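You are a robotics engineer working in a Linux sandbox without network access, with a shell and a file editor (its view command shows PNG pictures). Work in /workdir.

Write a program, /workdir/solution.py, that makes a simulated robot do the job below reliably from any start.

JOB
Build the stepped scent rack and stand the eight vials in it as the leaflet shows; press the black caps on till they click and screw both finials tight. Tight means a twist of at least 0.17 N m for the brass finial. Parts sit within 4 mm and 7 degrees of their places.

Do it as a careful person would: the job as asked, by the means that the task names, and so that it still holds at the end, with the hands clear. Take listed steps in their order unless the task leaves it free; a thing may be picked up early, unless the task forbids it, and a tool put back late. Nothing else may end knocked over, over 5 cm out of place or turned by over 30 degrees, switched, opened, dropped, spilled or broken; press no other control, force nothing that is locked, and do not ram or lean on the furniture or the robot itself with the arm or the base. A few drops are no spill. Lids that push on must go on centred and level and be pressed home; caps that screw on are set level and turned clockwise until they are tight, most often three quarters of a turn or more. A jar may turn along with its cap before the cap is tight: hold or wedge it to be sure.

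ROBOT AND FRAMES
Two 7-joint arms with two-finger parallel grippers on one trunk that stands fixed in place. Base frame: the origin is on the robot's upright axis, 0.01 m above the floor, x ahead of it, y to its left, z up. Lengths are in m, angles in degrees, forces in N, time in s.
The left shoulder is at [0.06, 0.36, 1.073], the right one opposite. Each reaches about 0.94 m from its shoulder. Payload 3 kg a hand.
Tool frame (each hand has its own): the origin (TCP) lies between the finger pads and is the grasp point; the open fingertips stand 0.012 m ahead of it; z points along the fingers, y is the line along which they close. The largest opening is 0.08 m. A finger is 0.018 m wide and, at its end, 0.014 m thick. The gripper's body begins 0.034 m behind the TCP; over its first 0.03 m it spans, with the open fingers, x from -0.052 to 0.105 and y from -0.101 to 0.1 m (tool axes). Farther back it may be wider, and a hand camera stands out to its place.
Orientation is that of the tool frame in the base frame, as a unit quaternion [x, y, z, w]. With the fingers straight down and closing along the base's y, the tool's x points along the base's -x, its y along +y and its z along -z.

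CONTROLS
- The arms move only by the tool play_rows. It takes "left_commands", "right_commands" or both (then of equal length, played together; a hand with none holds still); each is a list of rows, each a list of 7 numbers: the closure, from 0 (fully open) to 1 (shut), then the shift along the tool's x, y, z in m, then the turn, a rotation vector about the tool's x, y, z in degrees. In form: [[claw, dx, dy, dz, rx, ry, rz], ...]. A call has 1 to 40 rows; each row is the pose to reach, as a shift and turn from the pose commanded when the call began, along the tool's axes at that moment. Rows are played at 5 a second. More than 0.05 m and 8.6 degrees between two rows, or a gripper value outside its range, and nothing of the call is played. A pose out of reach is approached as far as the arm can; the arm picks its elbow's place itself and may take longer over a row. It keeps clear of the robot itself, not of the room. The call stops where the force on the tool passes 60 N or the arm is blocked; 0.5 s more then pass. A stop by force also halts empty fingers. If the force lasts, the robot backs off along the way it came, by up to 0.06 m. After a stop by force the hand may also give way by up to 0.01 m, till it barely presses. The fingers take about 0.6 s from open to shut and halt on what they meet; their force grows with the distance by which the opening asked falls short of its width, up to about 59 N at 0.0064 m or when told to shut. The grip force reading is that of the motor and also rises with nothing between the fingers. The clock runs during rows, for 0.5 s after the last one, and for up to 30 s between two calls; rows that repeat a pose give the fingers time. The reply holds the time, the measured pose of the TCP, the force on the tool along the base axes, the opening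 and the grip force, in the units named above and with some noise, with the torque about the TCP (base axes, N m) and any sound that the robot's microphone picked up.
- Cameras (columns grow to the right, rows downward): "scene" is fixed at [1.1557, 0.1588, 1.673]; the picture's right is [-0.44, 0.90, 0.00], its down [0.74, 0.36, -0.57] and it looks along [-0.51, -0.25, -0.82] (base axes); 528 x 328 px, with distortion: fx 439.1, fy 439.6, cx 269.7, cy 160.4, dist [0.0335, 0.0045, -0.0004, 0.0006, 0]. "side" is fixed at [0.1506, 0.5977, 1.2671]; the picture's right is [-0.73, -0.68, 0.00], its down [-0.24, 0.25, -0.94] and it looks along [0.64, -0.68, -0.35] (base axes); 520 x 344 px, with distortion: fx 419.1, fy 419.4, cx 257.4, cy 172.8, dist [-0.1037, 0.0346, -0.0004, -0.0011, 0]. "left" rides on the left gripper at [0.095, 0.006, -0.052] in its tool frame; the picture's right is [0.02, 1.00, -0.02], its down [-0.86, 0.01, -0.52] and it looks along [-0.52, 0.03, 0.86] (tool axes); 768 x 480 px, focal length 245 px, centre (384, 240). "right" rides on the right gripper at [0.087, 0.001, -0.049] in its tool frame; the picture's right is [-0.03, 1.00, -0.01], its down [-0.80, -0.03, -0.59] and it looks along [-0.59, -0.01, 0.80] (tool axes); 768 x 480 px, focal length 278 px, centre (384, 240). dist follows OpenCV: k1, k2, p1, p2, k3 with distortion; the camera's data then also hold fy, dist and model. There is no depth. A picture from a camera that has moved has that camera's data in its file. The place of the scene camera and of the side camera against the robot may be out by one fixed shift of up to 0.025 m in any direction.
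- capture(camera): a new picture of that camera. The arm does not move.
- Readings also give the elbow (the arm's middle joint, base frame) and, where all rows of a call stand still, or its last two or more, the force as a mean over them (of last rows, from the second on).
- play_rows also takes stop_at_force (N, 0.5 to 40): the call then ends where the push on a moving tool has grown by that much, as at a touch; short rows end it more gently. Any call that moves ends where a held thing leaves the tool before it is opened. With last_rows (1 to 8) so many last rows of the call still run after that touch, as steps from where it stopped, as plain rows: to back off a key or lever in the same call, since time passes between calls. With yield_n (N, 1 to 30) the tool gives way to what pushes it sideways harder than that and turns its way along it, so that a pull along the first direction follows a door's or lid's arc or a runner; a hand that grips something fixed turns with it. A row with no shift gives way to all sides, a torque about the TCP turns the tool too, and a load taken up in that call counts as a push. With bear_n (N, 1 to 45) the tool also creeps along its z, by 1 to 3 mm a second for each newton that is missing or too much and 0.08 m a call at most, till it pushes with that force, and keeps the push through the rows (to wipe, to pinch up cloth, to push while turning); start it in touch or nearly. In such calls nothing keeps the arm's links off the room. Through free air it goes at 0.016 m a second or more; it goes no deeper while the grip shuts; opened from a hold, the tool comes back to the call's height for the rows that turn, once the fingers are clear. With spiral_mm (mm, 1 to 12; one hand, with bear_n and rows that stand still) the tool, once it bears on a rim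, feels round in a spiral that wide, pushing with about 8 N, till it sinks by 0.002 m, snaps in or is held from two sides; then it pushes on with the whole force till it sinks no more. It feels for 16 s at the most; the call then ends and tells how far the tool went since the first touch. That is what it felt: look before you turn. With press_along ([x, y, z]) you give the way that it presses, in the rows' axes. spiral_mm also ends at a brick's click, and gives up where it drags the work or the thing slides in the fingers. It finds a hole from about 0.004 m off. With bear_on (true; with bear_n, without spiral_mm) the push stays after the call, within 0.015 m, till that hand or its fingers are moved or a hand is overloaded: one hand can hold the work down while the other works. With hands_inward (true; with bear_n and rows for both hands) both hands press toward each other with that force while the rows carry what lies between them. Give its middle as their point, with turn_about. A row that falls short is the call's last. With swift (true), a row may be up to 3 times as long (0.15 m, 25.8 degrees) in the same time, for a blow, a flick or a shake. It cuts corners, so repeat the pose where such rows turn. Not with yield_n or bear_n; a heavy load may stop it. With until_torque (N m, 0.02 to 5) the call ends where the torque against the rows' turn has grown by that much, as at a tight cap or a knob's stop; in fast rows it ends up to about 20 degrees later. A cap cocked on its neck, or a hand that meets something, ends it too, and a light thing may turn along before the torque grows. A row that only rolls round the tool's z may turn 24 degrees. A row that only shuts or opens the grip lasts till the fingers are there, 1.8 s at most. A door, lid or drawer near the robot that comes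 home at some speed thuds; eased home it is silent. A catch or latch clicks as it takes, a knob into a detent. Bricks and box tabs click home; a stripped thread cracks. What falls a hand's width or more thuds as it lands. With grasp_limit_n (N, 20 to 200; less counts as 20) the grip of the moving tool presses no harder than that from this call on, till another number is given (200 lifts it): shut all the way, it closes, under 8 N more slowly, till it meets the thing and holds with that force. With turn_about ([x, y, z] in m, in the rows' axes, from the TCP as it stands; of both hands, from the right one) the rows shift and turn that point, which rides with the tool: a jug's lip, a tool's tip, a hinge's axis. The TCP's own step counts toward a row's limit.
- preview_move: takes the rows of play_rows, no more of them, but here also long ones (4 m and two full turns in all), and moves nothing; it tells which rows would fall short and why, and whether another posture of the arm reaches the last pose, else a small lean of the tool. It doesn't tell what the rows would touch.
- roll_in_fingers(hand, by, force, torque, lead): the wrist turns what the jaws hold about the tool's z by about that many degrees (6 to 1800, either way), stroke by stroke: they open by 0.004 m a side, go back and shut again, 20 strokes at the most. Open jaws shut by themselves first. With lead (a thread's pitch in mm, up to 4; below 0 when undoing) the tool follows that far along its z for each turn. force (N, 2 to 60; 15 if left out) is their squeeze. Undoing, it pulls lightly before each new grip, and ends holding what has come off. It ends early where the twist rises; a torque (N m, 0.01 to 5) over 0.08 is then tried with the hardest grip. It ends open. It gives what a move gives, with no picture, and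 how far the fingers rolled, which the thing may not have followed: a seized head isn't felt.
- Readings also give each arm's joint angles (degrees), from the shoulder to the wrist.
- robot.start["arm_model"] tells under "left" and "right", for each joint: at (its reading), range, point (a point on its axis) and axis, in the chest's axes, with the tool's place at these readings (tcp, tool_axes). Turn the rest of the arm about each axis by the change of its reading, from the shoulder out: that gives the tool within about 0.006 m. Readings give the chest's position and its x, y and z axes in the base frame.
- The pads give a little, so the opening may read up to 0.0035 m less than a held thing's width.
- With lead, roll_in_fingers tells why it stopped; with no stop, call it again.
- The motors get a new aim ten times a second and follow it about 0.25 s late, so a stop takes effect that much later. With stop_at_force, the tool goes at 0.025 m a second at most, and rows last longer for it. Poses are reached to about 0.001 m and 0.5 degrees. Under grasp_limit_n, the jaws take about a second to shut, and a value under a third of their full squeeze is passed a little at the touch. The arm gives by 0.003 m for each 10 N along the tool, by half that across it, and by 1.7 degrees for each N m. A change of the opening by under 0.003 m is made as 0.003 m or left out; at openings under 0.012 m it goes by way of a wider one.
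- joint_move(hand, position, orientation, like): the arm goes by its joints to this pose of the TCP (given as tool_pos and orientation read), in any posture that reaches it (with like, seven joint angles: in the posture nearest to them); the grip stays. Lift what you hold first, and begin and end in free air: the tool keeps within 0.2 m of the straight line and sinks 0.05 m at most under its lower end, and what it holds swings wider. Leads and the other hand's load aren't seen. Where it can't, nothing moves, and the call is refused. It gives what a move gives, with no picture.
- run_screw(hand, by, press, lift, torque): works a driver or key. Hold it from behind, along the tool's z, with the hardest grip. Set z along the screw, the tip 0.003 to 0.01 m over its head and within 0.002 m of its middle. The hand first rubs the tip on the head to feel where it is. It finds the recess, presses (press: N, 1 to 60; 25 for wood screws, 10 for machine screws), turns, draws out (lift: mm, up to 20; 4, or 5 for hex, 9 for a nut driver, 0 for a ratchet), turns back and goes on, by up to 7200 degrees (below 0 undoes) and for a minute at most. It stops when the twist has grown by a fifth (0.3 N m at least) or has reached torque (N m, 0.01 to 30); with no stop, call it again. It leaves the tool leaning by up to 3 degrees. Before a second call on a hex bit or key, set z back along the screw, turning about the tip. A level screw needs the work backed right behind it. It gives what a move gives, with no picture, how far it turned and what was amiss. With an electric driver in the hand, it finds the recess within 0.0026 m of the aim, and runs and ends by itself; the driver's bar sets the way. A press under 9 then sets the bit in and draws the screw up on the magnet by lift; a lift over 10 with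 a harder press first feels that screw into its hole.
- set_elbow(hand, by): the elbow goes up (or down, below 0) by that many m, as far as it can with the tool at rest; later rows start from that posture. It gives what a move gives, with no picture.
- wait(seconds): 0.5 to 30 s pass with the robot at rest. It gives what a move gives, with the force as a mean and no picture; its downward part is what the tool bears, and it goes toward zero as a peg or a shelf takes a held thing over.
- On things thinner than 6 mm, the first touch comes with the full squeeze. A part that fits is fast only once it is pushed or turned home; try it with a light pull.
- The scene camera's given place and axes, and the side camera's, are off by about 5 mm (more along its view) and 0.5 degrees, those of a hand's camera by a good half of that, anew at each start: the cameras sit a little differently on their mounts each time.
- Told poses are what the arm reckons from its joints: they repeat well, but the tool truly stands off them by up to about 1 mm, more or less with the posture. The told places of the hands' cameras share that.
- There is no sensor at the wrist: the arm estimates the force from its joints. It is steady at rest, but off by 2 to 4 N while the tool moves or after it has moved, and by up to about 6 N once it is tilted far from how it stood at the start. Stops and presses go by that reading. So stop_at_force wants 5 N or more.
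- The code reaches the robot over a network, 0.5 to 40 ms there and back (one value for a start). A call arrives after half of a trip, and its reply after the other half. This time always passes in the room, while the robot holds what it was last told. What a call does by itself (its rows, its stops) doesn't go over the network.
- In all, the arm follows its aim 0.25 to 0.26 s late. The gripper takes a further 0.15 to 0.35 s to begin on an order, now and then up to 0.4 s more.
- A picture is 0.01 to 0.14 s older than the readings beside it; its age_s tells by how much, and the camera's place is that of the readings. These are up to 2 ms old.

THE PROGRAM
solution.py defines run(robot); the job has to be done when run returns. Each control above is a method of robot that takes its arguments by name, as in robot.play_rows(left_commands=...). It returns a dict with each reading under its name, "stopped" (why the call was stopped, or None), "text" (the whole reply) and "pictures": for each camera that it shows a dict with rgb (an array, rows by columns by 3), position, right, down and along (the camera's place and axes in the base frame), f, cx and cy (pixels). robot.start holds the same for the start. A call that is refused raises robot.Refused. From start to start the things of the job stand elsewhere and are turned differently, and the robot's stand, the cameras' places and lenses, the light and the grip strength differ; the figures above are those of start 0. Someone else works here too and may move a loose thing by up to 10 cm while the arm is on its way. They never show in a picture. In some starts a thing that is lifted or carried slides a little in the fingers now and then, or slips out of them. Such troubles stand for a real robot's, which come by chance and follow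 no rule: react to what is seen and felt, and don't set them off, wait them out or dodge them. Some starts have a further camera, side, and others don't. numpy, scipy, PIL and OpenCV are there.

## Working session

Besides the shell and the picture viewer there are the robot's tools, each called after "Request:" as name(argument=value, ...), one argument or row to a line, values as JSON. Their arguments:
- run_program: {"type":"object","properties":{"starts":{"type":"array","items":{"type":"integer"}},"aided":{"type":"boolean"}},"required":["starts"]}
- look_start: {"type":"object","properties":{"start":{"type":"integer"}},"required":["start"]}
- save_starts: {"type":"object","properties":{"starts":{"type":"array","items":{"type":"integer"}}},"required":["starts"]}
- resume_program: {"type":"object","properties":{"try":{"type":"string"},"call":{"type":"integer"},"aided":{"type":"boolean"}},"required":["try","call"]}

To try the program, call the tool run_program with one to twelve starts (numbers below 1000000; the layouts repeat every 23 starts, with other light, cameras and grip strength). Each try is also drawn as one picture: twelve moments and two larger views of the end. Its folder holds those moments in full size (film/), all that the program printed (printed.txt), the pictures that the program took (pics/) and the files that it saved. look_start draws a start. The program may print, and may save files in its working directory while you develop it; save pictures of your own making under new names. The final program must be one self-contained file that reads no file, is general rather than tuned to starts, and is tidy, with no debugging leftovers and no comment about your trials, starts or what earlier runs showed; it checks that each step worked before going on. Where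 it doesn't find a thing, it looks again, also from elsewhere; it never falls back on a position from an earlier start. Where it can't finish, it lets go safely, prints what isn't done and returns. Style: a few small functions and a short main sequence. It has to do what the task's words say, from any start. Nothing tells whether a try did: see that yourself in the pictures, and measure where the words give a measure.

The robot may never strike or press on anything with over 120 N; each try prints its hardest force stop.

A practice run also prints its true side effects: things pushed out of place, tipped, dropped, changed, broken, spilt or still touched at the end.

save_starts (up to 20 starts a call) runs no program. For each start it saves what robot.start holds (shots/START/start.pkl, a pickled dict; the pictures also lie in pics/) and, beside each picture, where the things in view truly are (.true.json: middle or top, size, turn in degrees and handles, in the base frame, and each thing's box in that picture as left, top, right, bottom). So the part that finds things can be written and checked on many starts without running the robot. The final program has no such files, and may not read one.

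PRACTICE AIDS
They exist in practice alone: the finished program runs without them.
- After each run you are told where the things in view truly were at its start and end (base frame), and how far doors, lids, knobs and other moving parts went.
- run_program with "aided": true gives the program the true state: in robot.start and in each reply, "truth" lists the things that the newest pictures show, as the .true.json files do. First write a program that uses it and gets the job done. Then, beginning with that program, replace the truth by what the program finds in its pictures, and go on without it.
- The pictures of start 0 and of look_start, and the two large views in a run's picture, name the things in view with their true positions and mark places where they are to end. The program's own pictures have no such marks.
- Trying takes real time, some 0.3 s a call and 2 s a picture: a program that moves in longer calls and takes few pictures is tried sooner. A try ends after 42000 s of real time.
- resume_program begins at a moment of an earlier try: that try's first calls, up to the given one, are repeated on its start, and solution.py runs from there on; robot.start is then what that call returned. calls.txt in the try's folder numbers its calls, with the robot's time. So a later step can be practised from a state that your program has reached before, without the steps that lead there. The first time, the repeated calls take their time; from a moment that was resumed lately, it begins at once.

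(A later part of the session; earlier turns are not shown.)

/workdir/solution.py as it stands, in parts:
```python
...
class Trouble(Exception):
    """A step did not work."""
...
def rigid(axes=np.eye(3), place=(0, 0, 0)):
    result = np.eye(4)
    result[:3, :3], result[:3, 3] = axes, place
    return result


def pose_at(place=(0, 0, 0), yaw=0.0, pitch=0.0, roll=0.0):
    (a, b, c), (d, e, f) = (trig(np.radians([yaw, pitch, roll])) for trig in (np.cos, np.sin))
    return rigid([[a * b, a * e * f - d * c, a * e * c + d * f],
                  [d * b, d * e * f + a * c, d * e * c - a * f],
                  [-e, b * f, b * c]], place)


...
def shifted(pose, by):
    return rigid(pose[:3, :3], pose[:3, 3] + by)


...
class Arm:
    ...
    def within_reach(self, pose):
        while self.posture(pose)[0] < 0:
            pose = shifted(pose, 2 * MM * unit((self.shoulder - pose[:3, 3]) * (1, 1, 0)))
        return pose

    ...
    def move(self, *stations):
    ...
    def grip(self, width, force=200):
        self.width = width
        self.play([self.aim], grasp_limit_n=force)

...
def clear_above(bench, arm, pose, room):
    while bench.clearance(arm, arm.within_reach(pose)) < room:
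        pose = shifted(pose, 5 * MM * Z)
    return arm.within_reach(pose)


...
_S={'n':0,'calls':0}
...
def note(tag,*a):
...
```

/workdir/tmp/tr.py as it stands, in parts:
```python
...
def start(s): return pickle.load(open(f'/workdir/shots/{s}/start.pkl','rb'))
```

View /workdir/runs/031_start85/film.png

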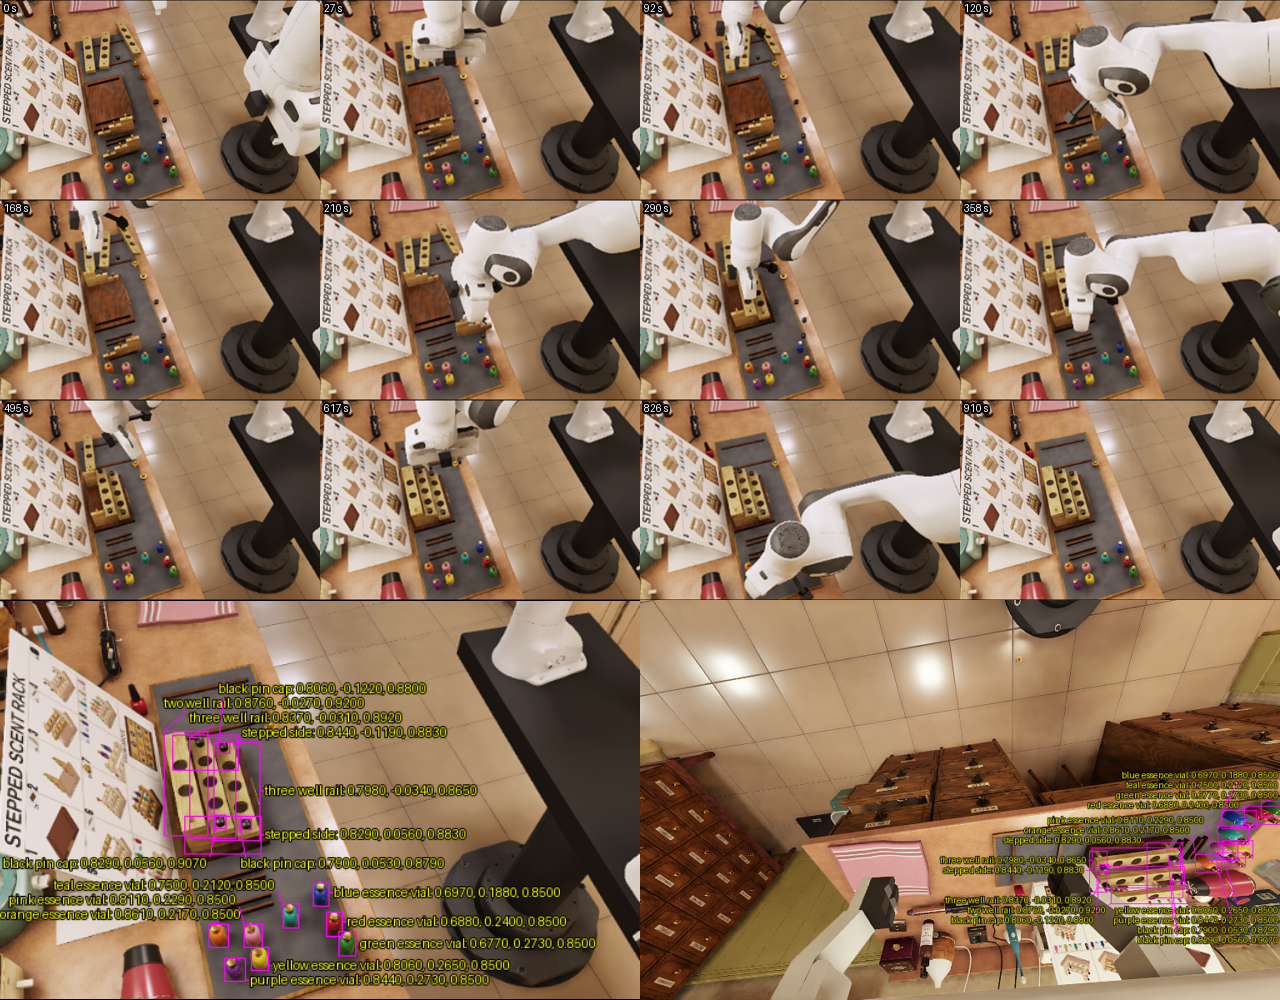

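```bash
cd /workdir; cp solution.py tmp/sol_031.py; cat dev/a_geometry.py dev/b_shapes.py
```

```text
"""Builds the stepped scent rack and stands the vials in it as the leaflet shows.

The hand cameras find each part by colour and place it by fitting its outline.
Grasps are chosen for reach and clearance, and each step is checked before the next.
"""
import collections
import contextlib
import copy
import functools
import itertools
import math
import operator
import re

import cv2
import numpy as np
from scipy.optimize import least_squares, linear_sum_assignment
from scipy.spatial.transform import Rotation

MM = 0.001
X, Y, Z = np.eye(3)
first_of = operator.itemgetter(0)


class Trouble(Exception):
    """A step did not work."""


# ---------------------------------------------------------------- poses (4 x 4)

def rigid(axes=np.eye(3), place=(0, 0, 0)):
    result = np.eye(4)
    result[:3, :3], result[:3, 3] = axes, place
    return result


def pose_at(place=(0, 0, 0), yaw=0.0, pitch=0.0, roll=0.0):
    (a, b, c), (d, e, f) = (trig(np.radians([yaw, pitch, roll])) for trig in (np.cos, np.sin))
    return rigid([[a * b, a * e * f - d * c, a * e * c + d * f],
                  [d * b, d * e * f + a * c, d * e * c - a * f],
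                  [-e, b * f, b * c]], place)


def tool_at(place, yaw=0.0, lean=0.0):
    """Fingers down, the camera facing along yaw; a positive lean points the fingers that way."""
    return pose_at(place, yaw, 180 - lean)


def inverse(pose):
    return rigid(pose[:3, :3].T, -pose[:3, 3] @ pose[:3, :3])


def apply(pose, points):
    return np.asarray(points) @ pose[:3, :3].T + pose[:3, 3]


def shifted(pose, by):
    return rigid(pose[:3, :3], pose[:3, 3] + by)


def twist(step):
    return rigid(Rotation.from_rotvec(step[3:6]).as_matrix(), step[:3])


def turn_of(pose):
    return Rotation.from_matrix(pose[:3, :3]).as_rotvec(degrees=True)


def near(first, second, distance, angle):
    step = inverse(first) @ second
    return length(step[:3, 3]) < distance and length(turn_of(step)) < angle


def yaw_of(pose):
    return math.degrees(math.atan2(-pose[0, 1], pose[1, 1]))


def tilt_of(pose):
    return math.degrees(math.acos(np.clip(pose[2, 2], -1, 1)))


def wrapped(angle):
    return (angle + 180) % 360 - 180


def length(vectors):
    return np.linalg.norm(vectors, axis=-1)


def unit(vectors):
    return vectors / (length(vectors)[..., None] + 1e-12)


def grid(*axes):
    return np.stack(np.meshgrid(*axes, indexing="ij"), -1)


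# ---------------------------------------------------------------- shapes (given in mm)

class Shape:
    """A solid of blocks and turned pieces, with the edges that a camera sees of it."""

    def __init__(self, scale=1.0, spacing=4.0):
        self.scale, self.size, self.spacing = scale, scale * MM, spacing
        self.boxes, self.round = np.zeros((0, 2, 3)), np.zeros(0, bool)
        self.creases = np.zeros((0, 4, 3))  # point, tangent and the normals of both faces
        self.flanks = np.zeros((0, 6))  # point on the axis, radius and the profile's slope

    def solid(self, low, high, is_round=False):
        self.boxes = np.concatenate([self.boxes, np.sort([[low, high]], 1) * self.size])
        self.round = np.append(self.round, is_round)
        return self

    def crease(self, points, tangent, first, second):
        rows = np.stack(np.broadcast_arrays(points * self.size, tangent, first, second), 1)
        self.creases = np.concatenate([self.creases, rows])
        return self

    def line(self, start, end, first=Z, second=Z):
        along = np.subtract(end, start)
        count = max(6, round(length(along) / self.spacing))
        return self.crease(start + np.outer((np.arange(count) + 0.5) / count, along), unit(along), first, second)

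    def frame(self, x, y, centre):
        corners = np.array([(-x, -y, 0), (x, -y, 0), (x, y, 0), (-x, y, 0)]) + centre
        for start, end in zip(corners, np.roll(corners, 1, 0)):
            self.line(start, end)
        return self

    def ring(self, centre, radius, first=(0, 1), second=(0, 1)):
        angles = np.linspace(0, 2 * np.pi, int(10 + 2 * radius), endpoint=False)
        out = np.outer(np.cos(angles), X) + np.outer(np.sin(angles), Y)
        return self.crease(centre + radius * out, np.cross(Z, out), *(r * out + z * Z for r, z in (first, second)))

    def block(self, low, high):
        ends, axes = np.array([low, high], float), np.eye(3)
        for along, i, j in itertools.product(range(3), (0, 1), (0, 1)):
            a, b = (along + 1) % 3, (along + 2) % 3
            corner = ends[i, a] * axes[a] + ends[j, b] * axes[b]
            self.line(*(corner + np.outer(ends[:, along], axes[along])), (2 * i - 1) * axes[a], (2 * j - 1) * axes[b])
        self.solid(low, high)
        seams = (self.distances(self.creases[:, 0]) < 1e-5).sum(1) > 1
        self.creases = self.creases[~seams]
        return self

    def turned(self, profile, rims=(), x=0.0):
        """A piece turned about z from (radius, height) corners; rims names the sharp ones."""
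        profile = np.array(profile, float)
        slopes = unit(np.diff(profile, axis=0))
        for start, end, slope in zip(profile, profile[1:], slopes):
            count = max(1, round(length(end - start) / 2))
            for radius, z in start + np.outer((np.arange(count) + 0.5) / count, end - start):
                self.flanks = np.vstack([self.flanks, [*np.array([x, 0, z, radius]) * self.size, *slope]])
            radius = (start[0] + end[0]) / 2
            if end[1] > start[1]:
                self.solid((x - radius, -radius, start[1]), (x + radius, radius, end[1]), True)
        normals = [(0, -1), *((dz, -dr) for dr, dz in slopes), (0, 1)]
        for i in rims:
            self.ring((x, 0, profile[i, 1]), profile[i, 0], normals[i], normals[i + 1])
        return self

    def bounds(self):
        return np.array([self.boxes[:, 0].min(0), self.boxes[:, 1].max(0)])

    def distances(self, points):
        """Signed distance from each point to each solid."""
        half = (self.boxes[:, 1] - self.boxes[:, 0]) / 2
        offset = abs(points[:, None] - self.boxes.mean(1))
        offset[:, self.round, 0] = length(offset[:, self.round, :2])
        offset[:, self.round, 1] = 0
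        return length(np.maximum(offset - half, 0)) + np.minimum((offset - half).max(2), 0)

    def skin(self):
        """Points spread over the surface."""
        points = []
        for (low, high), is_round in zip(self.boxes, self.round):
            step = 3 * MM + min(high - low) / 10
            cube = grid(*(np.linspace(-1, 1, 2 + int(span / step)) for span in high - low)).reshape(-1, 3)
            cube = cube[abs(cube).max(1) == 1]
            if is_round:
                cube[:, :2] = unit(cube[:, :2]) * abs(cube[:, :2]).max(1, keepdims=True)
            points.append((low + high + cube * (high - low)) / 2)
        return np.concatenate(points)

    def hides(self, points, eye, margin):
        """Which points have a solid, grown by the margin, between them and the eye."""
        half = np.maximum((self.boxes[:, 1] - self.boxes[:, 0]) / 2 + margin, 0)
        ray, offset = (eye - points + 1e-12)[:, None], self.boxes.mean(1) - points[:, None]
        middle, spread, flat = offset / ray, half / abs(ray), length(ray[..., :2])
        closest = (offset * ray)[..., :2].sum(2) / flat ** 2
        chord = np.sqrt(np.maximum(half[:, 0] ** 2 - length(offset[..., :2]) ** 2 + (closest * flat) ** 2, 0)) / flat
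        middle[:, self.round, :2], spread[:, self.round, :2] = closest[:, self.round, None], chord[:, self.round, None]
        return (np.maximum((middle - spread).max(2), 0) < np.minimum((middle + spread).min(2), 0.7)).any(1)

    def outline(self, eye):
        """Points and tangents of the edges seen from the eye."""
        facing = np.einsum("nkj,nj->nk", self.creases[:, 2:], eye - self.creases[:, 0]).max(1) > 0
        points, tangents = [self.creases[facing, 0]], [self.creases[facing, 1]]
        view, (radius, dr, dz) = eye - self.flanks[:, :3], self.flanks[:, 3:].T
        cosine = (radius * dz + view[:, 2] * dr) / (length(view[:, :2]) * dz + 1e-12)
        seen = abs(cosine) < 0.9
        for sign in (-1, 1):
            angle = np.arctan2(view[:, 1], view[:, 0]) + sign * np.arccos(np.clip(cosine, -1, 1))
            out = np.outer(np.cos(angle), X) + np.outer(np.sin(angle), Y)
            points.append((self.flanks[:, :3] + radius[:, None] * out)[seen])
            tangents.append((dr[:, None] * out + np.outer(dz, Z))[seen])
        points, tangents = np.concatenate(points), np.concatenate(tangents)
        clear = ~self.hides(points, eye, -0.3 * MM)
        return points[clear], tangents[clear]


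SPAN = 90.0  # from the middle of the rack to a side
BASE_TOP, SLOT_FLOOR = 18.0, 6.0
STEPS = ((-40.0, 27.5), (0.0, 55.7), (40.0, 84.0))  # place of the pin and height of the step, front to back
PIN = 23.3
RAIL_TOP, WELL_FLOOR = 14.0, 4.0
WELLS = {"three well rail": (-48.0, 0.0, 48.0), "two well rail": (-28.0, 28.0)}
RAILS = ("three well rail", "three well rail", "two well rail")


def base_shape(scale):
    shape = Shape(scale).block((-71.7, -109.8, 1.4), (71.7, 109.8, BASE_TOP))
    shape.creases = shape.creases[shape.creases[:, 0, 0] < 71 * shape.size]  # the back edge merges with the leaflet's
    for y in (-SPAN, SPAN):
        shape.frame(61, 5.9, (0, y, BASE_TOP))
    return shape


def side_shape(scale):
    shape = Shape(scale)
    for x, top in STEPS:
        shape.block((max(x - 20, -59.7), -4.9, 0), (min(x + 20, 59.7), 4.9, top))
    for x, top in STEPS:
        shape.turned([(2.9, top), (2.9, top + PIN - 1.6), (1.9, top + PIN)], (0, 2), x)
    return shape


def rail_shape(scale, wells):
    shape = Shape(scale).block((-18.5, -105, 0), (18.5, 105, RAIL_TOP))
    for y, radius in [(-SPAN, 3.5), (SPAN, 3.5), *((y, 12.6) for y in wells)]:
        shape.ring((0, y, RAIL_TOP), radius)
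    return shape


def mat_shape(scale):
    """The table and the mat with its battens, from where the base lies at first."""
    shape = Shape(scale).solid((-400, -900, -40), (600, 900, -8.4)).solid((-155, -369.5, -40), (78.5, 369.5, 0))
    shape.frame(116.75, 369.5, (-38.25, 0, 0))
    for y in (-316, -186):
        shape.solid((-142, y - 4.5, -9), (67, y + 4.5, 7))
    for y in (151.5, 168.5, 203.5, 220.5):
        shape.solid((-42, y - 2.5, -9), (42, y + 2.5, 12))
    return shape.solid((90, -900, -9), (600, -260, 85)).solid((160, 160, -9), (600, 900, 90))  # room for other things


def leaflet_shape(scale):
    """The leaflet, from the middle of its drawing of the rack from above."""
    shape = Shape(scale).solid((-110, -220, -200), (620, 710, 0)).frame(71.7, 109.8, (0, 0, 0))
    for (x, _), kind in zip(STEPS, RAILS):
        for y in WELLS[kind]:
            shape.ring((x, y, 0), 12.6)
    return shape


def shape_of(kind, scale):
    if kind in WELLS:
        return rail_shape(scale, WELLS[kind])
    if kind == "cap":
        return Shape(scale).turned([(7.9, 0), (7.9, 12), (5, 14.4), (2, 15)], (0, 1))
    if kind == "finial":
        profile = [(7, 0), (7, 3.2), (12.5, 3.2), (12.5, 13.2), (6.7, 13.2), (7.3, 17), (6.1, 20), (1, 26.4)]
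        return Shape(scale).turned(profile, (0, 2, 3)).ring((0, 0, 0), 2.9, (0, -1), (0, -1))
    if kind == "vial":
        return Shape(scale).turned([(11.9, 1.3), (11.9, 33), (10.3, 36), (8.2, 39), (6, 39.6), (6, 51.8)], (0, 5))
    return {"base": base_shape, "side": side_shape, "mat": mat_shape, "leaflet": leaflet_shape}[kind](scale)


@functools.lru_cache(None)
def hand_shape(opening):
    """The gripper in its tool frame; its edges are those of the fingers that its camera sees."""
    shape, gap = Shape(spacing=1.0), opening / MM / 2
    for s in (-1, 1):
        for x, inner, outer, near, far in ((9, 0, 14, -6, 12), (10.5, 4, 19, -12, -6),
                                           (10.5, 4, 23, -18, -12), (10.5, 0, 26.5, -34, -18)):
            shape.solid((-x, s * (gap + inner), near), (x, s * (gap + outer), far))
        for (y0, z0), (y1, z1) in (((8.8, -5), (8.8, 8)), ((8, 9), (0, 9)), ((14, -5), (14, 8)),
                                   ((16, -7), (25.4, -21))):
            shape.line((9, s * (gap + y0), z0), (9, s * (gap + y1), z1), X, X)
    shape.solid((-22, -102, -60), (22, 102, -34)).solid((-32, -104, -126), (32, 104, -60))
    shape.solid((-53, -20, -100), (-30, 20, -54)).solid((-48, -48, -250), (48, 48, -100), True)
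    return shape.solid((72, -22, -90), (116, 22, -46)).solid((30, -12, -105), (72, 12, -68))
```

```bash
cd /workdir && cat dev/c_vision.py dev/d_search.py; cat dev/mk.sh
```

```text
# ---------------------------------------------------------------- pictures

class Eye:
    """What is known of a hand's camera: its mount, the error of the mount, and how it shows the grey mat."""

    def __init__(self, mount):
        self.mount, self.error, self.grey = mount, np.eye(4), np.log([110.0, 103.0, 100.0])


def told_pose(shot):
    left, _, right = np.linalg.svd(np.stack([shot["right"], shot["down"], shot["along"]], 1))
    return rigid(left @ right, shot["position"])


class Picture:
    def __init__(self, shot, eye, opening):
        self.rgb, self.eye, self.hand = np.asarray(shot["rgb"], np.uint8), eye, hand_shape(opening)
        self.smooth = cv2.GaussianBlur(self.rgb.astype(np.float32), (0, 0), 0.6)
        self.focal, self.centre = shot["f"], np.array([shot["cx"], shot["cy"]]) - 0.5
        self.told = told_pose(shot)
        self.tool, self.load = self.told @ inverse(eye.mount), None

    @property
    def pose(self):
        return self.told @ self.eye.error

    def project(self, points):
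        seen = apply(inverse(self.pose), points)
        return self.centre + self.focal * seen[..., :2] / np.maximum(seen[..., 2:], 1e-4)

    def rays(self, pixels):
        return unit(np.insert((pixels - self.centre) / self.focal, 2, 1, -1)) @ self.pose[:3, :3].T

    def flow(self):
        """The edges' strength and doubled direction at each pixel."""
        u, v = (cv2.Sobel(self.smooth, -1, *order) / 4 for order in ((1, 0), (0, 1)))
        scale = (u * u + v * v).sum(2) + (0.08 * (length(self.smooth) + 50)) ** 2
        return cv2.GaussianBlur(np.dstack([(u * u - v * v).sum(2), (2 * u * v).sum(2)]) / scale[..., None], (0, 0), 1.3)

    def sample(self, pixels, image=None):
        image, pixels = self.smooth if image is None else image, np.clip(pixels, -9, 9999).astype(np.float32)
        return cv2.remap(image, pixels, None, cv2.INTER_LINEAR, borderMode=cv2.BORDER_REPLICATE)

    def tint(self, points):
        """Brightness, red over green and green over blue, as logarithms against the mat."""
        light = np.log(self.sample(self.project(points)) + 12) - self.eye.grey
        return light @ np.array([[0.4, 1, 0], [0.4, -1, 1], [0.2, 0, -1]])

    def frames(self, points):
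        return (abs(self.project(points) - self.centre) < self.centre - 3).all(-1)

    def shows(self, points, others=()):
        """Which points are in the frame and hidden neither by the hand nor by the other parts."""
        clear, eye = self.frames(points), self.pose[:3, 3]
        for shape, pose in [(self.hand, self.tool), *((part.shape, part.pose) for part in (*others, self.load) if part)]:
            back = inverse(pose)
            local, local_eye = apply(back, points), apply(back, eye)
            low, high = shape.bounds
            aside = length(np.cross(unit(local - local_eye), (low + high) / 2 - local_eye))
            near = clear & (aside < length(high - low) / 2 + MM)
            clear[near] = ~shape.hides(local[near], local_eye, 0.7 * MM)
        return clear

    def edges(self, pixels, normals, span):
        """Offsets and strengths (0 to 1) of the strongest edges within span pixels along each normal."""
        steps = np.arange(-span - 1, span + 1.1, 0.5)
        line = pixels[:, None] + steps[:, None] * normals[:, None]
        colour = sum(self.sample(line + k * normals[:, None, ::-1] * (1, -1)) for k in (-1.2, 0, 1.2)) / 3
        slope = length(colour[:, 2:] - colour[:, :-2])
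        before, here, after = slope[:, :-2], slope[:, 1:-1], slope[:, 2:]
        contrast = here / (length(colour[:, 2:-2]) + 50) * ((here >= before) & (here > after))
        offsets = steps[2:-2] + np.clip(0.25 * (after - before) / (2 * here - before - after + 1e-6), -0.5, 0.5)
        best = np.argsort(-contrast, 1)[:, :5]
        contrast = np.take_along_axis(contrast, best, 1)
        return np.take_along_axis(offsets, best, 1), contrast ** 2 / (contrast ** 2 + 0.045 ** 2)


def edge_evidence(picture, points, tangents, pivot, play, widest):
    """The edges near an outline, and how far its points move in the picture for each unit of play."""
    pixels = picture.project(points)
    normals = unit(picture.project(points + 1e-4 * tangents) - pixels)[:, ::-1] * (1, -1)
    lever, axes = points - pivot[:3, 3], pivot[:3, :3].T
    moves = [*axes, *(np.cross(axis, lever) for axis in axes), lever]
    rates = np.stack([((picture.project(points + 1e-5 * m) - pixels) * normals).sum(1) / 1e-5 for m in moves], 1) * play
    span = round(min(widest, 3 + 2.2 * np.percentile(length(rates), 80)))
    return (rates, *picture.edges(pixels, normals, span))


def best_step(evidence, starts):
    """The step, in units of play, that lays the outline on the edges, and the share of it that finds an edge."""
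    rates, offsets, strengths = (np.concatenate(column).astype(np.float32) for column in zip(*evidence))
    steps = np.random.default_rng(0).normal(size=(starts, 7)).astype(np.float32) * (np.arange(starts) > 0)[:, None]
    coarsest = max(1.5, 0.35 * np.median(length(rates))) if starts > 1 else 1.3
    for blur in np.geomspace(coarsest, 0.8, 9).tolist():
        miss = offsets - (steps @ rates.T)[..., None]
        match = strengths * np.exp(-0.5 * (miss / blur) ** 2)
        share = match / (match.sum(2, keepdims=True) + 0.25) * min(1.0, 150 / len(rates)) / blur ** 2
        stiffness = (rates.T * share.sum(2)[:, None]) @ rates + np.eye(7, dtype=np.float32)
        steps = steps + np.linalg.solve(stiffness, ((share * miss).sum(2) @ rates - steps)[..., None])[..., 0]
    support = match.max(2).mean(1)
    best = np.argmax(support - 0.004 * (steps ** 2).sum(1))
    return steps[best].astype(float), float(support[best])


def play_of(shift, turn=0.0, growth=0.0):
    """How far a fit may shift (mm), turn (degrees) and grow a part."""
    return np.r_[np.ones(3) * shift * MM, np.ones(3) * np.radians(turn), growth]


def fit(parts, pictures, play, others=(), around=None, radius=1.0):
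    """Moves the parts as one till their outline lies on the pictures' edges; returns the share of it that does."""
    for starts, widest in ((40, 40), (1, 4)):
        pivot, evidence = pose_at(parts[0].middle if around is None else around, yaw_of(parts[0].pose)), []
        for picture in pictures:
            points, tangents = np.concatenate([part.outline(picture, others) for part in parts], 1)
            near = np.flatnonzero(length(points - pivot[:3, 3]) < radius)
            near = near[::1 + (starts > 1) * (len(near) * len(pictures) // 600)]
            if len(near) > 11:
                evidence.append(edge_evidence(picture, points[near], tangents[near], pivot, play, widest))
        if not evidence:
            return 0.0
        step, support = best_step(evidence, starts)
        for part in parts:
            part.pose = pivot @ twist(step * play) @ inverse(pivot) @ part.pose
            if play[6]:
                part.shape = shape_of(part.kind, part.shape.scale * (1 + step[6] * play[6]))
    return support


def shared_features(pictures):
    """For pairs of pictures, the pixels at which both show the same spots."""
    sift, pairs = cv2.SIFT_create(1200), []
    found = [(p, *sift.detectAndCompute(cv2.cvtColor(p.rgb, cv2.COLOR_RGB2GRAY), None)) for p in pictures]
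    for (first, spots, looks), (second, other_spots, other_looks) in itertools.combinations(found, 2):
        matches = [a for a, b in cv2.BFMatcher().knnMatch(looks, other_looks, k=2) if a.distance < 0.75 * b.distance]
        here = np.reshape([spots[m.queryIdx].pt for m in matches], (-1, 2)) - 0.25
        there = np.reshape([other_spots[m.trainIdx].pt for m in matches], (-1, 2)) - 0.25
        sound = (abs(ray_miss(first, here, second, there)) < 8) & (length(here - there) > 4)
        pairs.append((first, here[sound], second, there[sound]))
    return pairs


def ray_miss(first, here, second, there):
    """By how many pixels the rays through matching pixels fail to meet."""
    baseline, a, b = second.pose[:3, 3] - first.pose[:3, 3], first.rays(here), second.rays(there)
    across = np.cross(baseline, a)
    return first.focal * (across * b).sum(1) / (np.hypot(length(across), length(np.cross(baseline, b))) + 1e-9)


def calibrate(eye, pictures):
    """Finds the camera's true mount: its place from the fingers it sees, its aim from the room."""
    pairs, play, results = shared_features(pictures), play_of(4.0), []
    for depth in (0, -6 * MM, 6 * MM):
        eye.error = pose_at(depth * Z)
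        for starts in (80, 80, 1, 1):
            evidence = [edge_evidence(p, apply(p.tool, p.hand.creases[:, 0]), p.hand.creases[:, 1] @ p.tool[:3, :3].T,
                                      p.tool, play, max(4, starts // 2)) for p in pictures]
            step, support = best_step(evidence, starts)
            placed = inverse(twist(step * play)) @ eye.mount @ eye.error

            def misses(turn):
                eye.error = inverse(eye.mount) @ twist(np.r_[0, 0, 0, turn]) @ placed
                return np.concatenate([turn * 100, *(ray_miss(*pair) for pair in pairs)])
            left = misses(least_squares(misses, np.zeros(3), loss="cauchy", f_scale=0.6, x_scale=0.005).x)
        results.append((support - 0.3 * np.median(abs(left)), eye.error))
    eye.error = max(results, key=first_of)[1]
    note("calibrated", *(round(r[0], 2) for r in results))


class Part:
    def __init__(self, kind, colour, pose, scale):
        self.kind, self.colour, self.pose, self.shape = kind, colour, pose, shape_of(kind, scale)

    @property
    def name(self):
        return f"{self.colour} {self.kind}"

    @property
    def middle(self):
        return apply(self.pose, self.shape.bounds.mean(0))

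    def at(self, x=0.0, y=0.0, z=0.0):
        """The pose of a spot of the part, given in the mm of its shape."""
        return self.pose @ pose_at(np.array([x, y, z]) * self.shape.size)

    def moved(self, pose):
        other = copy.copy(self)
        other.pose = pose
        return other

    def outline(self, picture, others):
        """Points and tangents of the edges that a picture shows of the part."""
        points, tangents = self.shape.outline(apply(inverse(self.pose), picture.pose[:3, 3]))
        points = apply(self.pose, points)
        seen = picture.shows(points, [other for other in others if other is not self])
        return points[seen], tangents[seen] @ self.pose[:3, :3].T

    def gaps(self, points, most=0.03):
        """Signed distance from the part to each point, as far as it matters."""
        local, (low, high) = apply(inverse(self.pose), points), self.shape.bounds
        near = ((local > low - most) & (local < high + most)).all(-1)
        gaps = np.full(near.shape, most)
        gaps[near] = self.shape.distances(local[near]).min(1, initial=most)
        return gaps

    def gap(self, columns, box, most):
        """The least distance from the part to points that lie in a box, as far as it matters."""
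        reach, middle = abs(self.pose[:3, :3]) @ (self.shape.bounds[1] - self.shape.bounds[0]) / 2, self.middle
        if (middle + reach < box[0]).any() or (middle - reach > box[1]).any():
            return most
        local = self.pose[:3, :3].T @ (columns - self.pose[:3, 3:])
        lows, highs = self.shape.boxes.transpose(1, 0, 2)[..., None]
        near = ((local > lows - most) & (local < highs + most)).all(1).any(0)
        return min(most, self.shape.distances(local.T[near]).min()) if near.any() else most


# ---------------------------------------------------------------- finding things

VIAL_TINTS = {"red": (-0.48, 1.24, 0.08), "orange": (-0.16, 0.7, 0.83), "yellow": (0.17, 0.14, 1.36),
              "green": (-0.37, -0.7, 0.85), "teal": (-0.23, -0.96, 0.1), "blue": (-0.45, -0.24, -0.83),
              "purple": (-0.43, 0.62, -0.75), "pink": (0.29, 0.46, -0.15)}
TINTS = {**VIAL_TINTS, "walnut": (-0.2, 0.39, 0.32), "oak": (-0.17, 0.29, 0.53), "maple": (0.5, 0.08, 0.41),
         "black": (-0.8, 0.03, 0.09), "brass": (-0.05, 0.28, 1.0), "grey": (0, 0, 0), "table": (0.43, 0.22, 0.35)}
ROUND = ("cap", "finial", "vial")
SURE = 0.62  # share of an outline that lies on edges when a part is well seen


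def resemblance(tints, colour):
    wanted = np.array(TINTS[colour])
    spread = np.r_[0.2 + 0.25 * abs(wanted[0]), 0.04, 0.07] + 0.15 * length(wanted[1:])
    return (1 + (tints - wanted) ** 2 @ (2 * spread) ** -2) ** -3


def likeness(pictures, points, colour):
    """How much a grid of points looks like this colour and no other, from all sides (0 to 1)."""
    seen, tints = (np.array([ask(picture, points) for picture in pictures]) for ask in (Picture.frames, Picture.tint))
    like, tints = np.zeros(seen.shape), tints[seen]
    like[seen] = resemblance(tints, colour) / (0.1 + sum(resemblance(tints, each) for each in TINTS))
    return like.sum(0) / (seen.sum(0) + 0.5)


def edge_votes(pictures, shape, poses):
    """For many poses at once, a rough measure of how well the pictures' edges run along the shape's."""
    points, tangents = shape.outline(inverse(poses[0])[:3, 2] * 0.3)
    few = slice(None, None, 1 + len(points) // 50)
    points, tangents = (each[few] @ poses[:, :3, :3].transpose(0, 2, 1) for each in (points, tangents))
    points, votes, count = points + poses[:, None, :3, 3], 0, 1
    for picture in pictures:
        pixels, seen = picture.project(points), picture.frames(points)
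        u, v = unit(picture.project(points + 1e-4 * tangents) - pixels).transpose(2, 0, 1)
        flow = picture.sample(pixels, picture.flow)
        votes, count = votes + (seen * (flow[..., 0] * (v * v - u * u) - flow[..., 1] * 2 * u * v)).mean(1), count + seen.mean(1)
    return votes / count


def rest_poses(part):
    """For each face that the part may rest on, its poses at all headings."""
    faces = {"cap": [(0, 0), (90, 0), (180, 0)], "finial": [(0, 0), (90, 0), (128, 0)], "vial": [(0, 0), (90, 0)],
             "side": [(0, 0), (0, 90), (0, -90)]}
    for pitch, roll in faces.get(part.kind, [(0, 0)]):
        resting = pose_at(pitch=pitch, roll=roll) @ pose_at(-part.shape.bounds.mean(0))
        resting = shifted(resting, -Z * apply(resting, np.r_[part.shape.skin, [0 * Z]])[:, 2].min())
        if part.kind in ROUND:
            yield [pose_at(yaw=yaw) @ resting for yaw in range(0, 360, 20 if pitch % 180 else 360)]
        else:
            yield [pose_at(yaw=yaw) @ resting for yaw in range(-90, 270 if part.kind == "side" else 90, 6)]


def candidates(part, pictures, ground, others):
    """Poses on a grid of ground points at which the part's colour fills its shape and edges bound it."""
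    cell, size = length(ground[1, 0, :2] - ground[0, 0, :2]), length(np.ptp(part.shape.bounds, axis=0))
    across = np.arange(-round(size / 2 / cell) - 3, round(size / 2 / cell) + 4) * cell
    layer, section = ground + 8.5 * MM * Z, grid(across, across, [8.5 * MM])[:, :, 0]
    like = likeness(pictures, layer, part.colour)
    for other in others:
        like[other.gaps(layer) < cell] = 0
    for poses in rest_poses(part):
        zones = [(gap < 0, abs(gap / cell - 2) < 1) for gap in (part.moved(pose).gaps(section) for pose in poses)]
        scores = np.array([cv2.filter2D(like, -1, inside / inside.sum() - 0.9 * rim / rim.sum()) for inside, rim in zones])
        k, i, j = np.unravel_index(np.argsort(-scores, None)[:400 + scores.size // 300], scores.shape)
        poses, places = np.array(poses)[k], ground[i, j]
        poses[:, :3, 3] += places
        merits = np.sqrt(np.maximum(scores[k, i, j], 0) * np.maximum(edge_votes(pictures, part.shape, poses), 0))
        for _ in range(6):
            best = merits.argmax()
            yield merits[best], poses[best]
            merits[(length(places - places[best]) < 3.5 * cell) & (poses[:, :3, 1] @ poses[best, :3, 1] > 0.5)] = 0


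def settle(part, pictures, others):
    """Fits a loose part, which is free to turn only in the ways that its resting face allows."""
    turn = {"base": (0, 0, 3), "side": (1.5, 1, 3)}.get(part.kind, (2, 10, 3))
    turn = 12 if part.kind in ROUND or tilt_of(part.pose) > 45 else turn
    for _ in range(2):
        support = fit([part], pictures, play_of(4.0, turn, 0.03 * (part.kind == "base")), others)
    if part.kind in ROUND and tilt_of(part.pose) < 20:
        upright = part.moved(pose_at(part.middle - part.shape.bounds.mean(0), yaw_of(part.pose)))
        if fit([upright], pictures, play_of(1.0), [other for other in others if other is not part]) > support - 0.04:
            part.pose = upright.pose
    return support


def confirm(part, pictures, others):
    """Fits a part where it is thought to be; returns how well its outline and colour are seen there (0 to 1)."""
    support = settle(part, pictures, others)
    if any(other is not part and length(other.middle - part.middle) < 8 * MM for other in others):
        return 0
    return support * (likeness(pictures, apply(part.pose, part.shape.skin)[None], part.colour).mean() > 0.07)


def search(part, pictures, grounds, others=()):
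    """Moves the part to where the pictures show it best; returns how well they do (0 to 1)."""
    others = [other for other in others if other is not part]
    found = sorted((each for ground in grounds for each in candidates(part, pictures, ground, others)), key=first_of)
    trials = [(merit, part.moved(pose)) for merit, pose in found[-10:] if merit >= 0.6 * found[-1][0]]
    fits = [(confirm(trial, pictures, others) * (merit > 0.1), merit, trial) for merit, trial in trials]
    note("fits", fits[::-1])
    support, _, best = max(fits, key=lambda each: each[0] + each[1])
    if 0 < support < SURE and part.kind != "base":  # it may lean on something
        for step in np.random.default_rng(0).normal(size=(50, 7)) * play_of(4.0, 30 if part.kind in ROUND else 10):
            trial = best.moved(pose_at(best.middle) @ twist(step) @ shifted(best.pose, -best.middle))
            support, best = max((support, best), (confirm(trial, pictures, others), trial), key=first_of)
    part.pose, part.shape = best.pose, best.shape
    return support


def name_colours(tints, names):
    """Shares out colour names among as many tints; returns them in the tints' order, and the worst misfit."""
    seen, known = (each - each.mean(0) for each in (np.array(tints), np.array([TINTS[name] for name in names])))
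    misfit = length((seen[:, None] * known.std() / seen.std() - known) * (0.8, 1, 1))
    order = linear_sum_assignment(misfit ** 2)
    return [names[index] for index in order[1]], misfit[order].max()


def sort_colours(vials, pictures, parts):
    """Names the vials by how they compare with each other."""
    tints = []
    for vial in vials:
        body, others = np.array([vial.at(z=z)[:3, 3] for z in range(6, 28, 3)]), [part for part in parts if part is not vial]
        seen = np.concatenate([picture.tint(body[None])[0, picture.shows(body, others)] for picture in pictures])
        tints.append(np.median(seen, 0) if len(seen) else TINTS[vial.colour])
    colours, misfit = name_colours(tints, [vial.colour for vial in vials])
    if misfit > 0.5 or colours != [vial.colour for vial in vials]: note("COLOURS", misfit, colours)
    for vial, colour in zip(vials, colours):
        vial.colour = colour


def read_leaflet(leaflet, picture):
    """The colour of the vial in each well, front row first and from right to left."""
    if fit([leaflet], [picture], play_of(4.0, 1.0)) < 0.45:
        raise Trouble("the leaflet's view from above is not seen")
    circle = Shape(1 / MM).ring((0, 0, 0), 9.0).creases[:, 0]
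    rings = np.array([circle + (x, y, 0) for (x, _), kind in zip(STEPS, RAILS) for y in WELLS[kind]])
    printed = np.median(picture.tint(apply(leaflet.pose, rings * leaflet.shape.size)), 1)
    colours, misfit = name_colours(printed, list(VIAL_TINTS))
    note("leaflet", round(misfit, 2))
    if misfit > 1.0:
        raise Trouble("the leaflet's colours are not clear")
    return colours


cd /workdir; cat dev/[a-z]_*.py dev/dbg.py > solution.py; python -m pyflakes solution.py 2>/dev/null | head; python -c "import ast;ast.parse(open('/workdir/solution.py').read())"
```

```bash
cd /workdir && cat > dev/drop.py <<'EOF'

# ======== practice: let go of a part on purpose
KIND='side'; UNTIL=3
_pick=pick; _mount=mount
def pick(bench,part,plan):
    _pick(bench,part,plan)
    if part.kind==KIND and not _S.get('dropped'):
        _S['dropped']=1; arm=plan.arm
        rng=np.random.default_rng(int(abs(arm.robot.start['left_tool_pos'][0])*1e4))
        to=arm.within_reach(rigid((pose_at(yaw=rng.uniform(-35,35),roll=rng.uniform(-6,6))@arm.aim)[:3,:3],arm.aim[:3,3]+np.r_[rng.uniform(-.03,0),rng.uniform(-.04,0),0]+Z*rng.uniform(.03,.09)))
        arm.move(arm.within_reach(shifted(arm.aim,Z*(to[2,3]-arm.aim[2,3]))),clear_above(bench,arm,to,.003))
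        arm.load=None; arm.grip(arm.opening+.008); arm.grip(0)
        note('DROPPED'); raise Trouble('it slipped')
def mount(bench,*a):
    r=_mount(bench,*a)
    if len(bench.rack)>=UNTIL: note('DONE'); raise Done
    return r
EOF
bash dev/mk.sh; cat dev/drop.py >> solution.py; cat dev/log.py
```

```text
"compact log of runs: python dev/log.py 017 [start]"
import sys,glob,re
for d in sorted(glob.glob(f'/workdir/runs/{sys.argv[1]}_start'+(sys.argv[2] if len(sys.argv)>2 else '*'))):
    out='\n### '+d.split('/')[-1]; hop=0
    for l in open(d+'/printed.txt'):
        l=l.rstrip(); w=l.split()
        if not w or w==['end']: continue
        if not re.match(r'\d+/\d+$',w[0]): out+='\n'+l[:200]; continue
        t=w[1]; rest=re.sub(r'\s+',' ',' '.join(w[2:])).replace('[ ','[').replace(' ]',']')
        m=re.search(r' (\d\.\d\d) ',l); sup=float(m.group(1)) if m else 1
        m=re.search(r'd\[(.*?)\] r\[(.*?)\]',l); dd=[abs(float(x)) for x in m.group(1).split()] if m else [0]; rr=[abs(float(x)) for x in m.group(2).split()][:2] if m else [0]
        short=rest[rest.find('0.'):] if m else rest
        if t=='==': out+='|'+w[-1][0].upper()+(w[0] if w[-1]!='vial' else '')
        elif t=='found':
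            if sup<.62 or int(w[-1])>4: out+=' found(%s)'%rest
        elif t=='plan':
            if 'RELAY' in l or int(re.search(r'(\d+)\[w',l).group(1))>6: out+=' '+rest
        elif t=='settled':
            if sup<.68 or max(dd)>3: out+=' set(%s)'%short
        elif t in('held','rack','mouth'):
            if 0<sup<.5 or max(dd)>1.6: out+=' %s(%s)'%(t,short if t!='rack' else sup)
        elif t=='placed':
            if sup<.58 or max(dd[:2])>1.5 or (dd[2]>1.5 and not('finial' in l and 4<dd[2]<7)) or max(rr)>3: out+=' placed(%s)'%short
        elif t=='lower':
            if w[2]!='0': out+=' h%s:%s'%(w[2],rest.split(']')[0].split()[-1])
            if 'heard' in l: out+=' '+re.search(r'heard: \w+',l).group(0)
        elif t=='grip':
            if abs(float(w[2])-float(w[3])+1)>1.3: out+=' grip(%s)'%rest
        elif t=='press':
            out+=' p'+w[2] if 'snap' in l else ''
        elif t=='top': pass
        elif t=='twist' and float(w[4])<.13: out+='.'
        elif t=='calibrated': out+=' cal%.2f'%max(map(float,w[2:])) if max(map(float,w[2:]))<.62 else ''
        elif t=='leaflet': out+=' lf'+w[2]
        elif t=='twist': out+=' tw(%s)'%' '.join(w[2:5])+('' if 'torque' in l else rest)
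        else: out+=' %s@%s(%s)'%(t,w[0],short[:130])
    print(out)
```

Request:
run_program(
  starts=[2,6,12,19],
)

```text
start 2: the program ran to its end; ended at 448 s after 172 calls; force stops 0; side effects: none; picture: runs/032_start2/film.png
truly, at the start (base frame, m): stepped side middle [0.721, -0.133, 0.886], turned 88.0 degrees; stepped side middle [0.726, -0.055, 0.886], turned 86.0 degrees; three well rail middle [0.661, -0.517, 0.847], turned 90.0 degrees; red essence vial middle [0.804, 0.031, 0.859], turned 7.0 degrees; teal essence vial middle [0.746, -0.004, 0.859], turned -89.0 degrees; purple essence vial middle [0.794, -0.019, 0.859], turned 67.0 degrees; three well rail middle [0.574, -0.493, 0.847], turned 82.0 degrees; pink essence vial middle [0.68, 0.084, 0.859], turned -36.0 degrees; orange essence vial middle [0.616, 0.085, 0.859], turned -49.0 degrees; green essence vial middle [0.601, 0.037, 0.859], turned -153.0 degrees; two well rail middle [0.751, -0.506, 0.847], turned 98.0 degrees; yellow essence vial middle [0.682, -0.016, 0.859], turned 161.0 degrees; blue essence vial middle [0.603, -0.023, 0.859], turned 71.0 degrees; black pin cap middle [0.569, -0.267, 0.841], turned -175.0 degrees; black pin cap middle [0.582, -0.3, 0.841], turned -164.0 degrees; black pin cap middle [0.593, -0.116, 0.841], turned -125.0 degrees
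truly, at the end (base frame, m): stepped side middle [0.721, -0.165, 0.862], turned 86.0 degrees; stepped side middle [0.699, -0.114, 0.859], turned 87.0 degrees; three well rail middle [0.661, -0.517, 0.847], turned 90.0 degrees; red essence vial middle [0.804, 0.031, 0.859], turned 7.0 degrees; teal essence vial middle [0.746, -0.004, 0.859], turned -89.0 degrees; purple essence vial middle [0.794, -0.019, 0.859], turned 67.0 degrees; three well rail middle [0.574, -0.493, 0.847], turned 82.0 degrees; pink essence vial middle [0.68, 0.084, 0.859], turned -36.0 degrees; orange essence vial middle [0.616, 0.085, 0.859], turned -49.0 degrees; green essence vial middle [0.601, 0.037, 0.859], turned -153.0 degrees; two well rail middle [0.751, -0.506, 0.847], turned 98.0 degrees; yellow essence vial middle [0.682, -0.016, 0.859], turned 161.0 degrees; blue essence vial middle [0.603, -0.023, 0.859], turned 71.0 degrees; black pin cap middle [0.569, -0.267, 0.841], turned -175.0 degrees; black pin cap middle [0.582, -0.3, 0.841], turned -164.0 degrees; black pin cap middle [0.593, -0.116, 0.841], turned -125.0 degrees
                                                                                                                                                                                                                                                                                                                                                                                                                                                                                                                                                                                                                                                                                                                                                                                                                                                                                                                                                                                                                                                                                                                                                                                                                                                                                                                  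                                                                                                                                                                                                                                                                                                                                                                                                                                                                                                                                                                                                                                                                                                                                                                                                                                                                                                                                                                                                                                                                                                                                                                                                                                                                              end

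start 6: the program ran to its end; ended at 255 s after 130 calls; force stops 0; side effects: organ vial pink broken; picture: runs/032_start6/film.png
truly, at the start (base frame, m): stepped side middle [0.739, -0.064, 0.881], turned 93.0 degrees; stepped side middle [0.737, -0.014, 0.881], turned 93.0 degrees; three well rail middle [0.723, -0.452, 0.842], turned 87.0 degrees; red essence vial middle [0.674, 0.115, 0.854], turned -50.0 degrees; green essence vial middle [0.63, 0.105, 0.854], turned -135.0 degrees; orange essence vial middle [0.764, 0.048, 0.854], turned 12.0 degrees; three well rail middle [0.642, -0.462, 0.842], turned 84.0 degrees; pink essence vial middle [0.596, -0.003, 0.854], turned -132.0 degrees; yellow essence vial middle [0.785, 0.076, 0.854], turned -10.0 degrees; teal essence vial middle [0.661, 0.036, 0.854], turned 43.0 degrees; two well rail middle [0.785, -0.445, 0.842], turned 80.0 degrees; purple essence vial middle [0.714, 0.108, 0.854], turned 10.0 degrees; blue essence vial middle [0.725, 0.034, 0.854], turned 111.0 degrees; black pin cap middle [0.638, -0.014, 0.836], turned -90.0 degrees; black pin cap middle [0.579, -0.077, 0.828], turned 85.0 degrees; black pin cap middle [0.652, -0.185, 0.836], turned -180.0 degrees
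truly, at the end (base frame, m): stepped side middle [0.745, -0.132, 0.886], turned -88.0 degrees; stepped side middle [0.753, -0.306, 0.886], turned -88.0 degrees; three well rail middle [0.723, -0.452, 0.842], turned 87.0 degrees; red essence vial middle [0.674, 0.115, 0.854], turned -50.0 degrees; green essence vial middle [0.63, 0.105, 0.854], turned -135.0 degrees; orange essence vial middle [0.764, 0.048, 0.854], turned 12.0 degrees; three well rail middle [0.642, -0.462, 0.842], turned 84.0 degrees; pink essence vial middle [-11.616, 61.125, -59.985], turned 20.0 degrees; yellow essence vial middle [0.785, 0.076, 0.854], turned -10.0 degrees; teal essence vial middle [0.661, 0.036, 0.854], turned 43.0 degrees; two well rail middle [0.785, -0.445, 0.842], turned 80.0 degrees; purple essence vial middle [0.714, 0.108, 0.854], turned 10.0 degrees; blue essence vial middle [0.725, 0.034, 0.854], turned 111.0 degrees; black pin cap middle [0.654, -0.058, 0.836], turned 102.0 degrees; black pin cap middle [0.579, -0.077, 0.828], turned 85.0 degrees; black pin cap middle [0.652, -0.185, 0.836], turned -180.0 degrees
                                                                                                                                                                                                                                                                                                                                                                                                                                                                                                                                                                                                                                                                                                                                                                                                                                                                                                                                                                                                                                                                                                                                                                                                                                                                                                                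                                                                                                                                                                                                                                                                                                                                                                                                                                                                                                                                                                                                                                                                                                                                                                                                                                                                                                                                                                                                                                                                                                                                                                                                                                                                                end

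start 12: the program ran to its end; ended at 396 s after 171 calls; force stops 0; side effects: none; picture: runs/032_start12/film.png
truly, at the start (base frame, m): stepped side middle [0.695, 0.017, 0.879], turned 92.0 degrees; stepped side middle [0.693, 0.068, 0.879], turned 92.0 degrees; three well rail middle [0.684, -0.375, 0.84], turned 90.0 degrees; red essence vial middle [0.691, 0.185, 0.852], turned -120.0 degrees; green essence vial middle [0.636, 0.095, 0.852], turned 60.0 degrees; teal essence vial middle [0.67, 0.115, 0.852], turned 95.0 degrees; three well rail middle [0.738, -0.406, 0.84], turned 90.0 degrees; orange essence vial middle [0.724, 0.168, 0.852], turned -144.0 degrees; yellow essence vial middle [0.619, 0.139, 0.852], turned 140.0 degrees; blue essence vial middle [0.757, 0.106, 0.852], turned -71.0 degrees; two well rail middle [0.59, -0.397, 0.84], turned 76.0 degrees; pink essence vial middle [0.559, 0.172, 0.852], turned -24.0 degrees; purple essence vial middle [0.595, 0.096, 0.852], turned -175.0 degrees; black pin cap middle [0.556, -0.052, 0.834], turned -56.0 degrees; black pin cap middle [0.608, -0.086, 0.834], turned -174.0 degrees; black pin cap middle [0.598, -0.007, 0.834], turned 67.0 degrees
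truly, at the end (base frame, m): stepped side middle [0.695, 0.012, 0.879], turned 92.0 degrees; stepped side middle [0.676, 0.08, 0.845], turned 92.0 degrees; three well rail middle [0.684, -0.375, 0.84], turned 90.0 degrees; red essence vial middle [0.691, 0.185, 0.852], turned -120.0 degrees; green essence vial middle [0.652, 0.136, 0.838], turned 163.0 degrees; teal essence vial middle [0.67, 0.116, 0.852], turned 95.0 degrees; three well rail middle [0.738, -0.406, 0.84], turned 90.0 degrees; orange essence vial middle [0.724, 0.168, 0.852], turned -144.0 degrees; yellow essence vial middle [0.616, 0.141, 0.852], turned 139.0 degrees; blue essence vial middle [0.757, 0.106, 0.852], turned -71.0 degrees; two well rail middle [0.59, -0.397, 0.84], turned 76.0 degrees; pink essence vial middle [0.559, 0.172, 0.852], turned -24.0 degrees; purple essence vial middle [0.595, 0.096, 0.852], turned -175.0 degrees; black pin cap middle [0.556, -0.052, 0.834], turned -56.0 degrees; black pin cap middle [0.608, -0.086, 0.834], turned -174.0 degrees; black pin cap middle [0.598, -0.007, 0.834], turned 67.0 degrees
                                                                                                                                                                                                                                                                                                                                                                                                                                                                                                                                                                                                                                                                                                                                                                                                                                                                                                                                                                                                                                                                                                                                                                                                                                                                                                                         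                                                                                                                                                                                                                                                                                                                                                                                                                                                                                                                                                                                                                                                                                                                                                                                                                                                                                                                                                                                                                                                                                                                                                                                                                                                                       end

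start 19: the program ran to its end; ended at 266 s after 130 calls; force stops 0; side effects: none; picture: runs/032_start19/film.png
truly, at the start (base frame, m): stepped side middle [0.796, -0.203, 0.887], turned 84.0 degrees; stepped side middle [0.814, -0.14, 0.887], turned 83.0 degrees; three well rail middle [0.799, -0.58, 0.85], turned 74.0 degrees; red essence vial middle [0.681, -0.102, 0.861], turned -66.0 degrees; purple essence vial middle [0.737, -0.089, 0.861], turned -59.0 degrees; teal essence vial middle [0.761, -0.036, 0.861], turned 48.0 degrees; three well rail middle [0.648, -0.595, 0.85], turned 90.0 degrees; yellow essence vial middle [0.819, -0.074, 0.861], turned -78.0 degrees; pink essence vial middle [0.708, -0.143, 0.861], turned -88.0 degrees; blue essence vial middle [0.696, -0.011, 0.861], turned 2.0 degrees; two well rail middle [0.736, -0.575, 0.85], turned -104.0 degrees; orange essence vial middle [0.869, -0.067, 0.861], turned -113.0 degrees; green essence vial middle [0.842, -0.1, 0.861], turned 112.0 degrees; black pin cap middle [0.646, -0.168, 0.836], turned -170.0 degrees; black pin cap middle [0.652, -0.254, 0.844], turned 132.0 degrees; black pin cap middle [0.691, -0.18, 0.844], turned -59.0 degrees
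truly, at the end (base frame, m): stepped side middle [0.792, -0.268, 0.892], turned -96.0 degrees; stepped side middle [0.775, -0.435, 0.892], turned -96.0 degrees; three well rail middle [0.799, -0.58, 0.85], turned 74.0 degrees; red essence vial middle [0.681, -0.102, 0.861], turned -66.0 degrees; purple essence vial middle [0.737, -0.089, 0.861], turned -59.0 degrees; teal essence vial middle [0.761, -0.036, 0.861], turned 48.0 degrees; three well rail middle [0.648, -0.595, 0.85], turned 90.0 degrees; yellow essence vial middle [0.819, -0.074, 0.861], turned -78.0 degrees; pink essence vial middle [0.708, -0.143, 0.861], turned -88.0 degrees; blue essence vial middle [0.696, -0.011, 0.861], turned 2.0 degrees; two well rail middle [0.736, -0.575, 0.85], turned -104.0 degrees; orange essence vial middle [0.869, -0.067, 0.861], turned -113.0 degrees; green essence vial middle [0.842, -0.1, 0.861], turned 112.0 degrees; black pin cap middle [0.646, -0.168, 0.836], turned -170.0 degrees; black pin cap middle [0.652, -0.254, 0.844], turned 132.0 degrees; black pin cap middle [0.691, -0.18, 0.844], turned -59.0 degrees
                                                                                                                                                                                                                                                                                                                                                                                                                                                                                                                                                                                                                                                                                                                                                                                                                                                                                                                                                                                                                                                                                                                                                                                                                                                                                                               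                                                                                                                                                                                                                                                                                                                                                                                                                                                                                                                                                                                                                                                                                                                                                                                                                                                                                                                                                                                                                                                                                                                                                                                                                                                                                 end
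```

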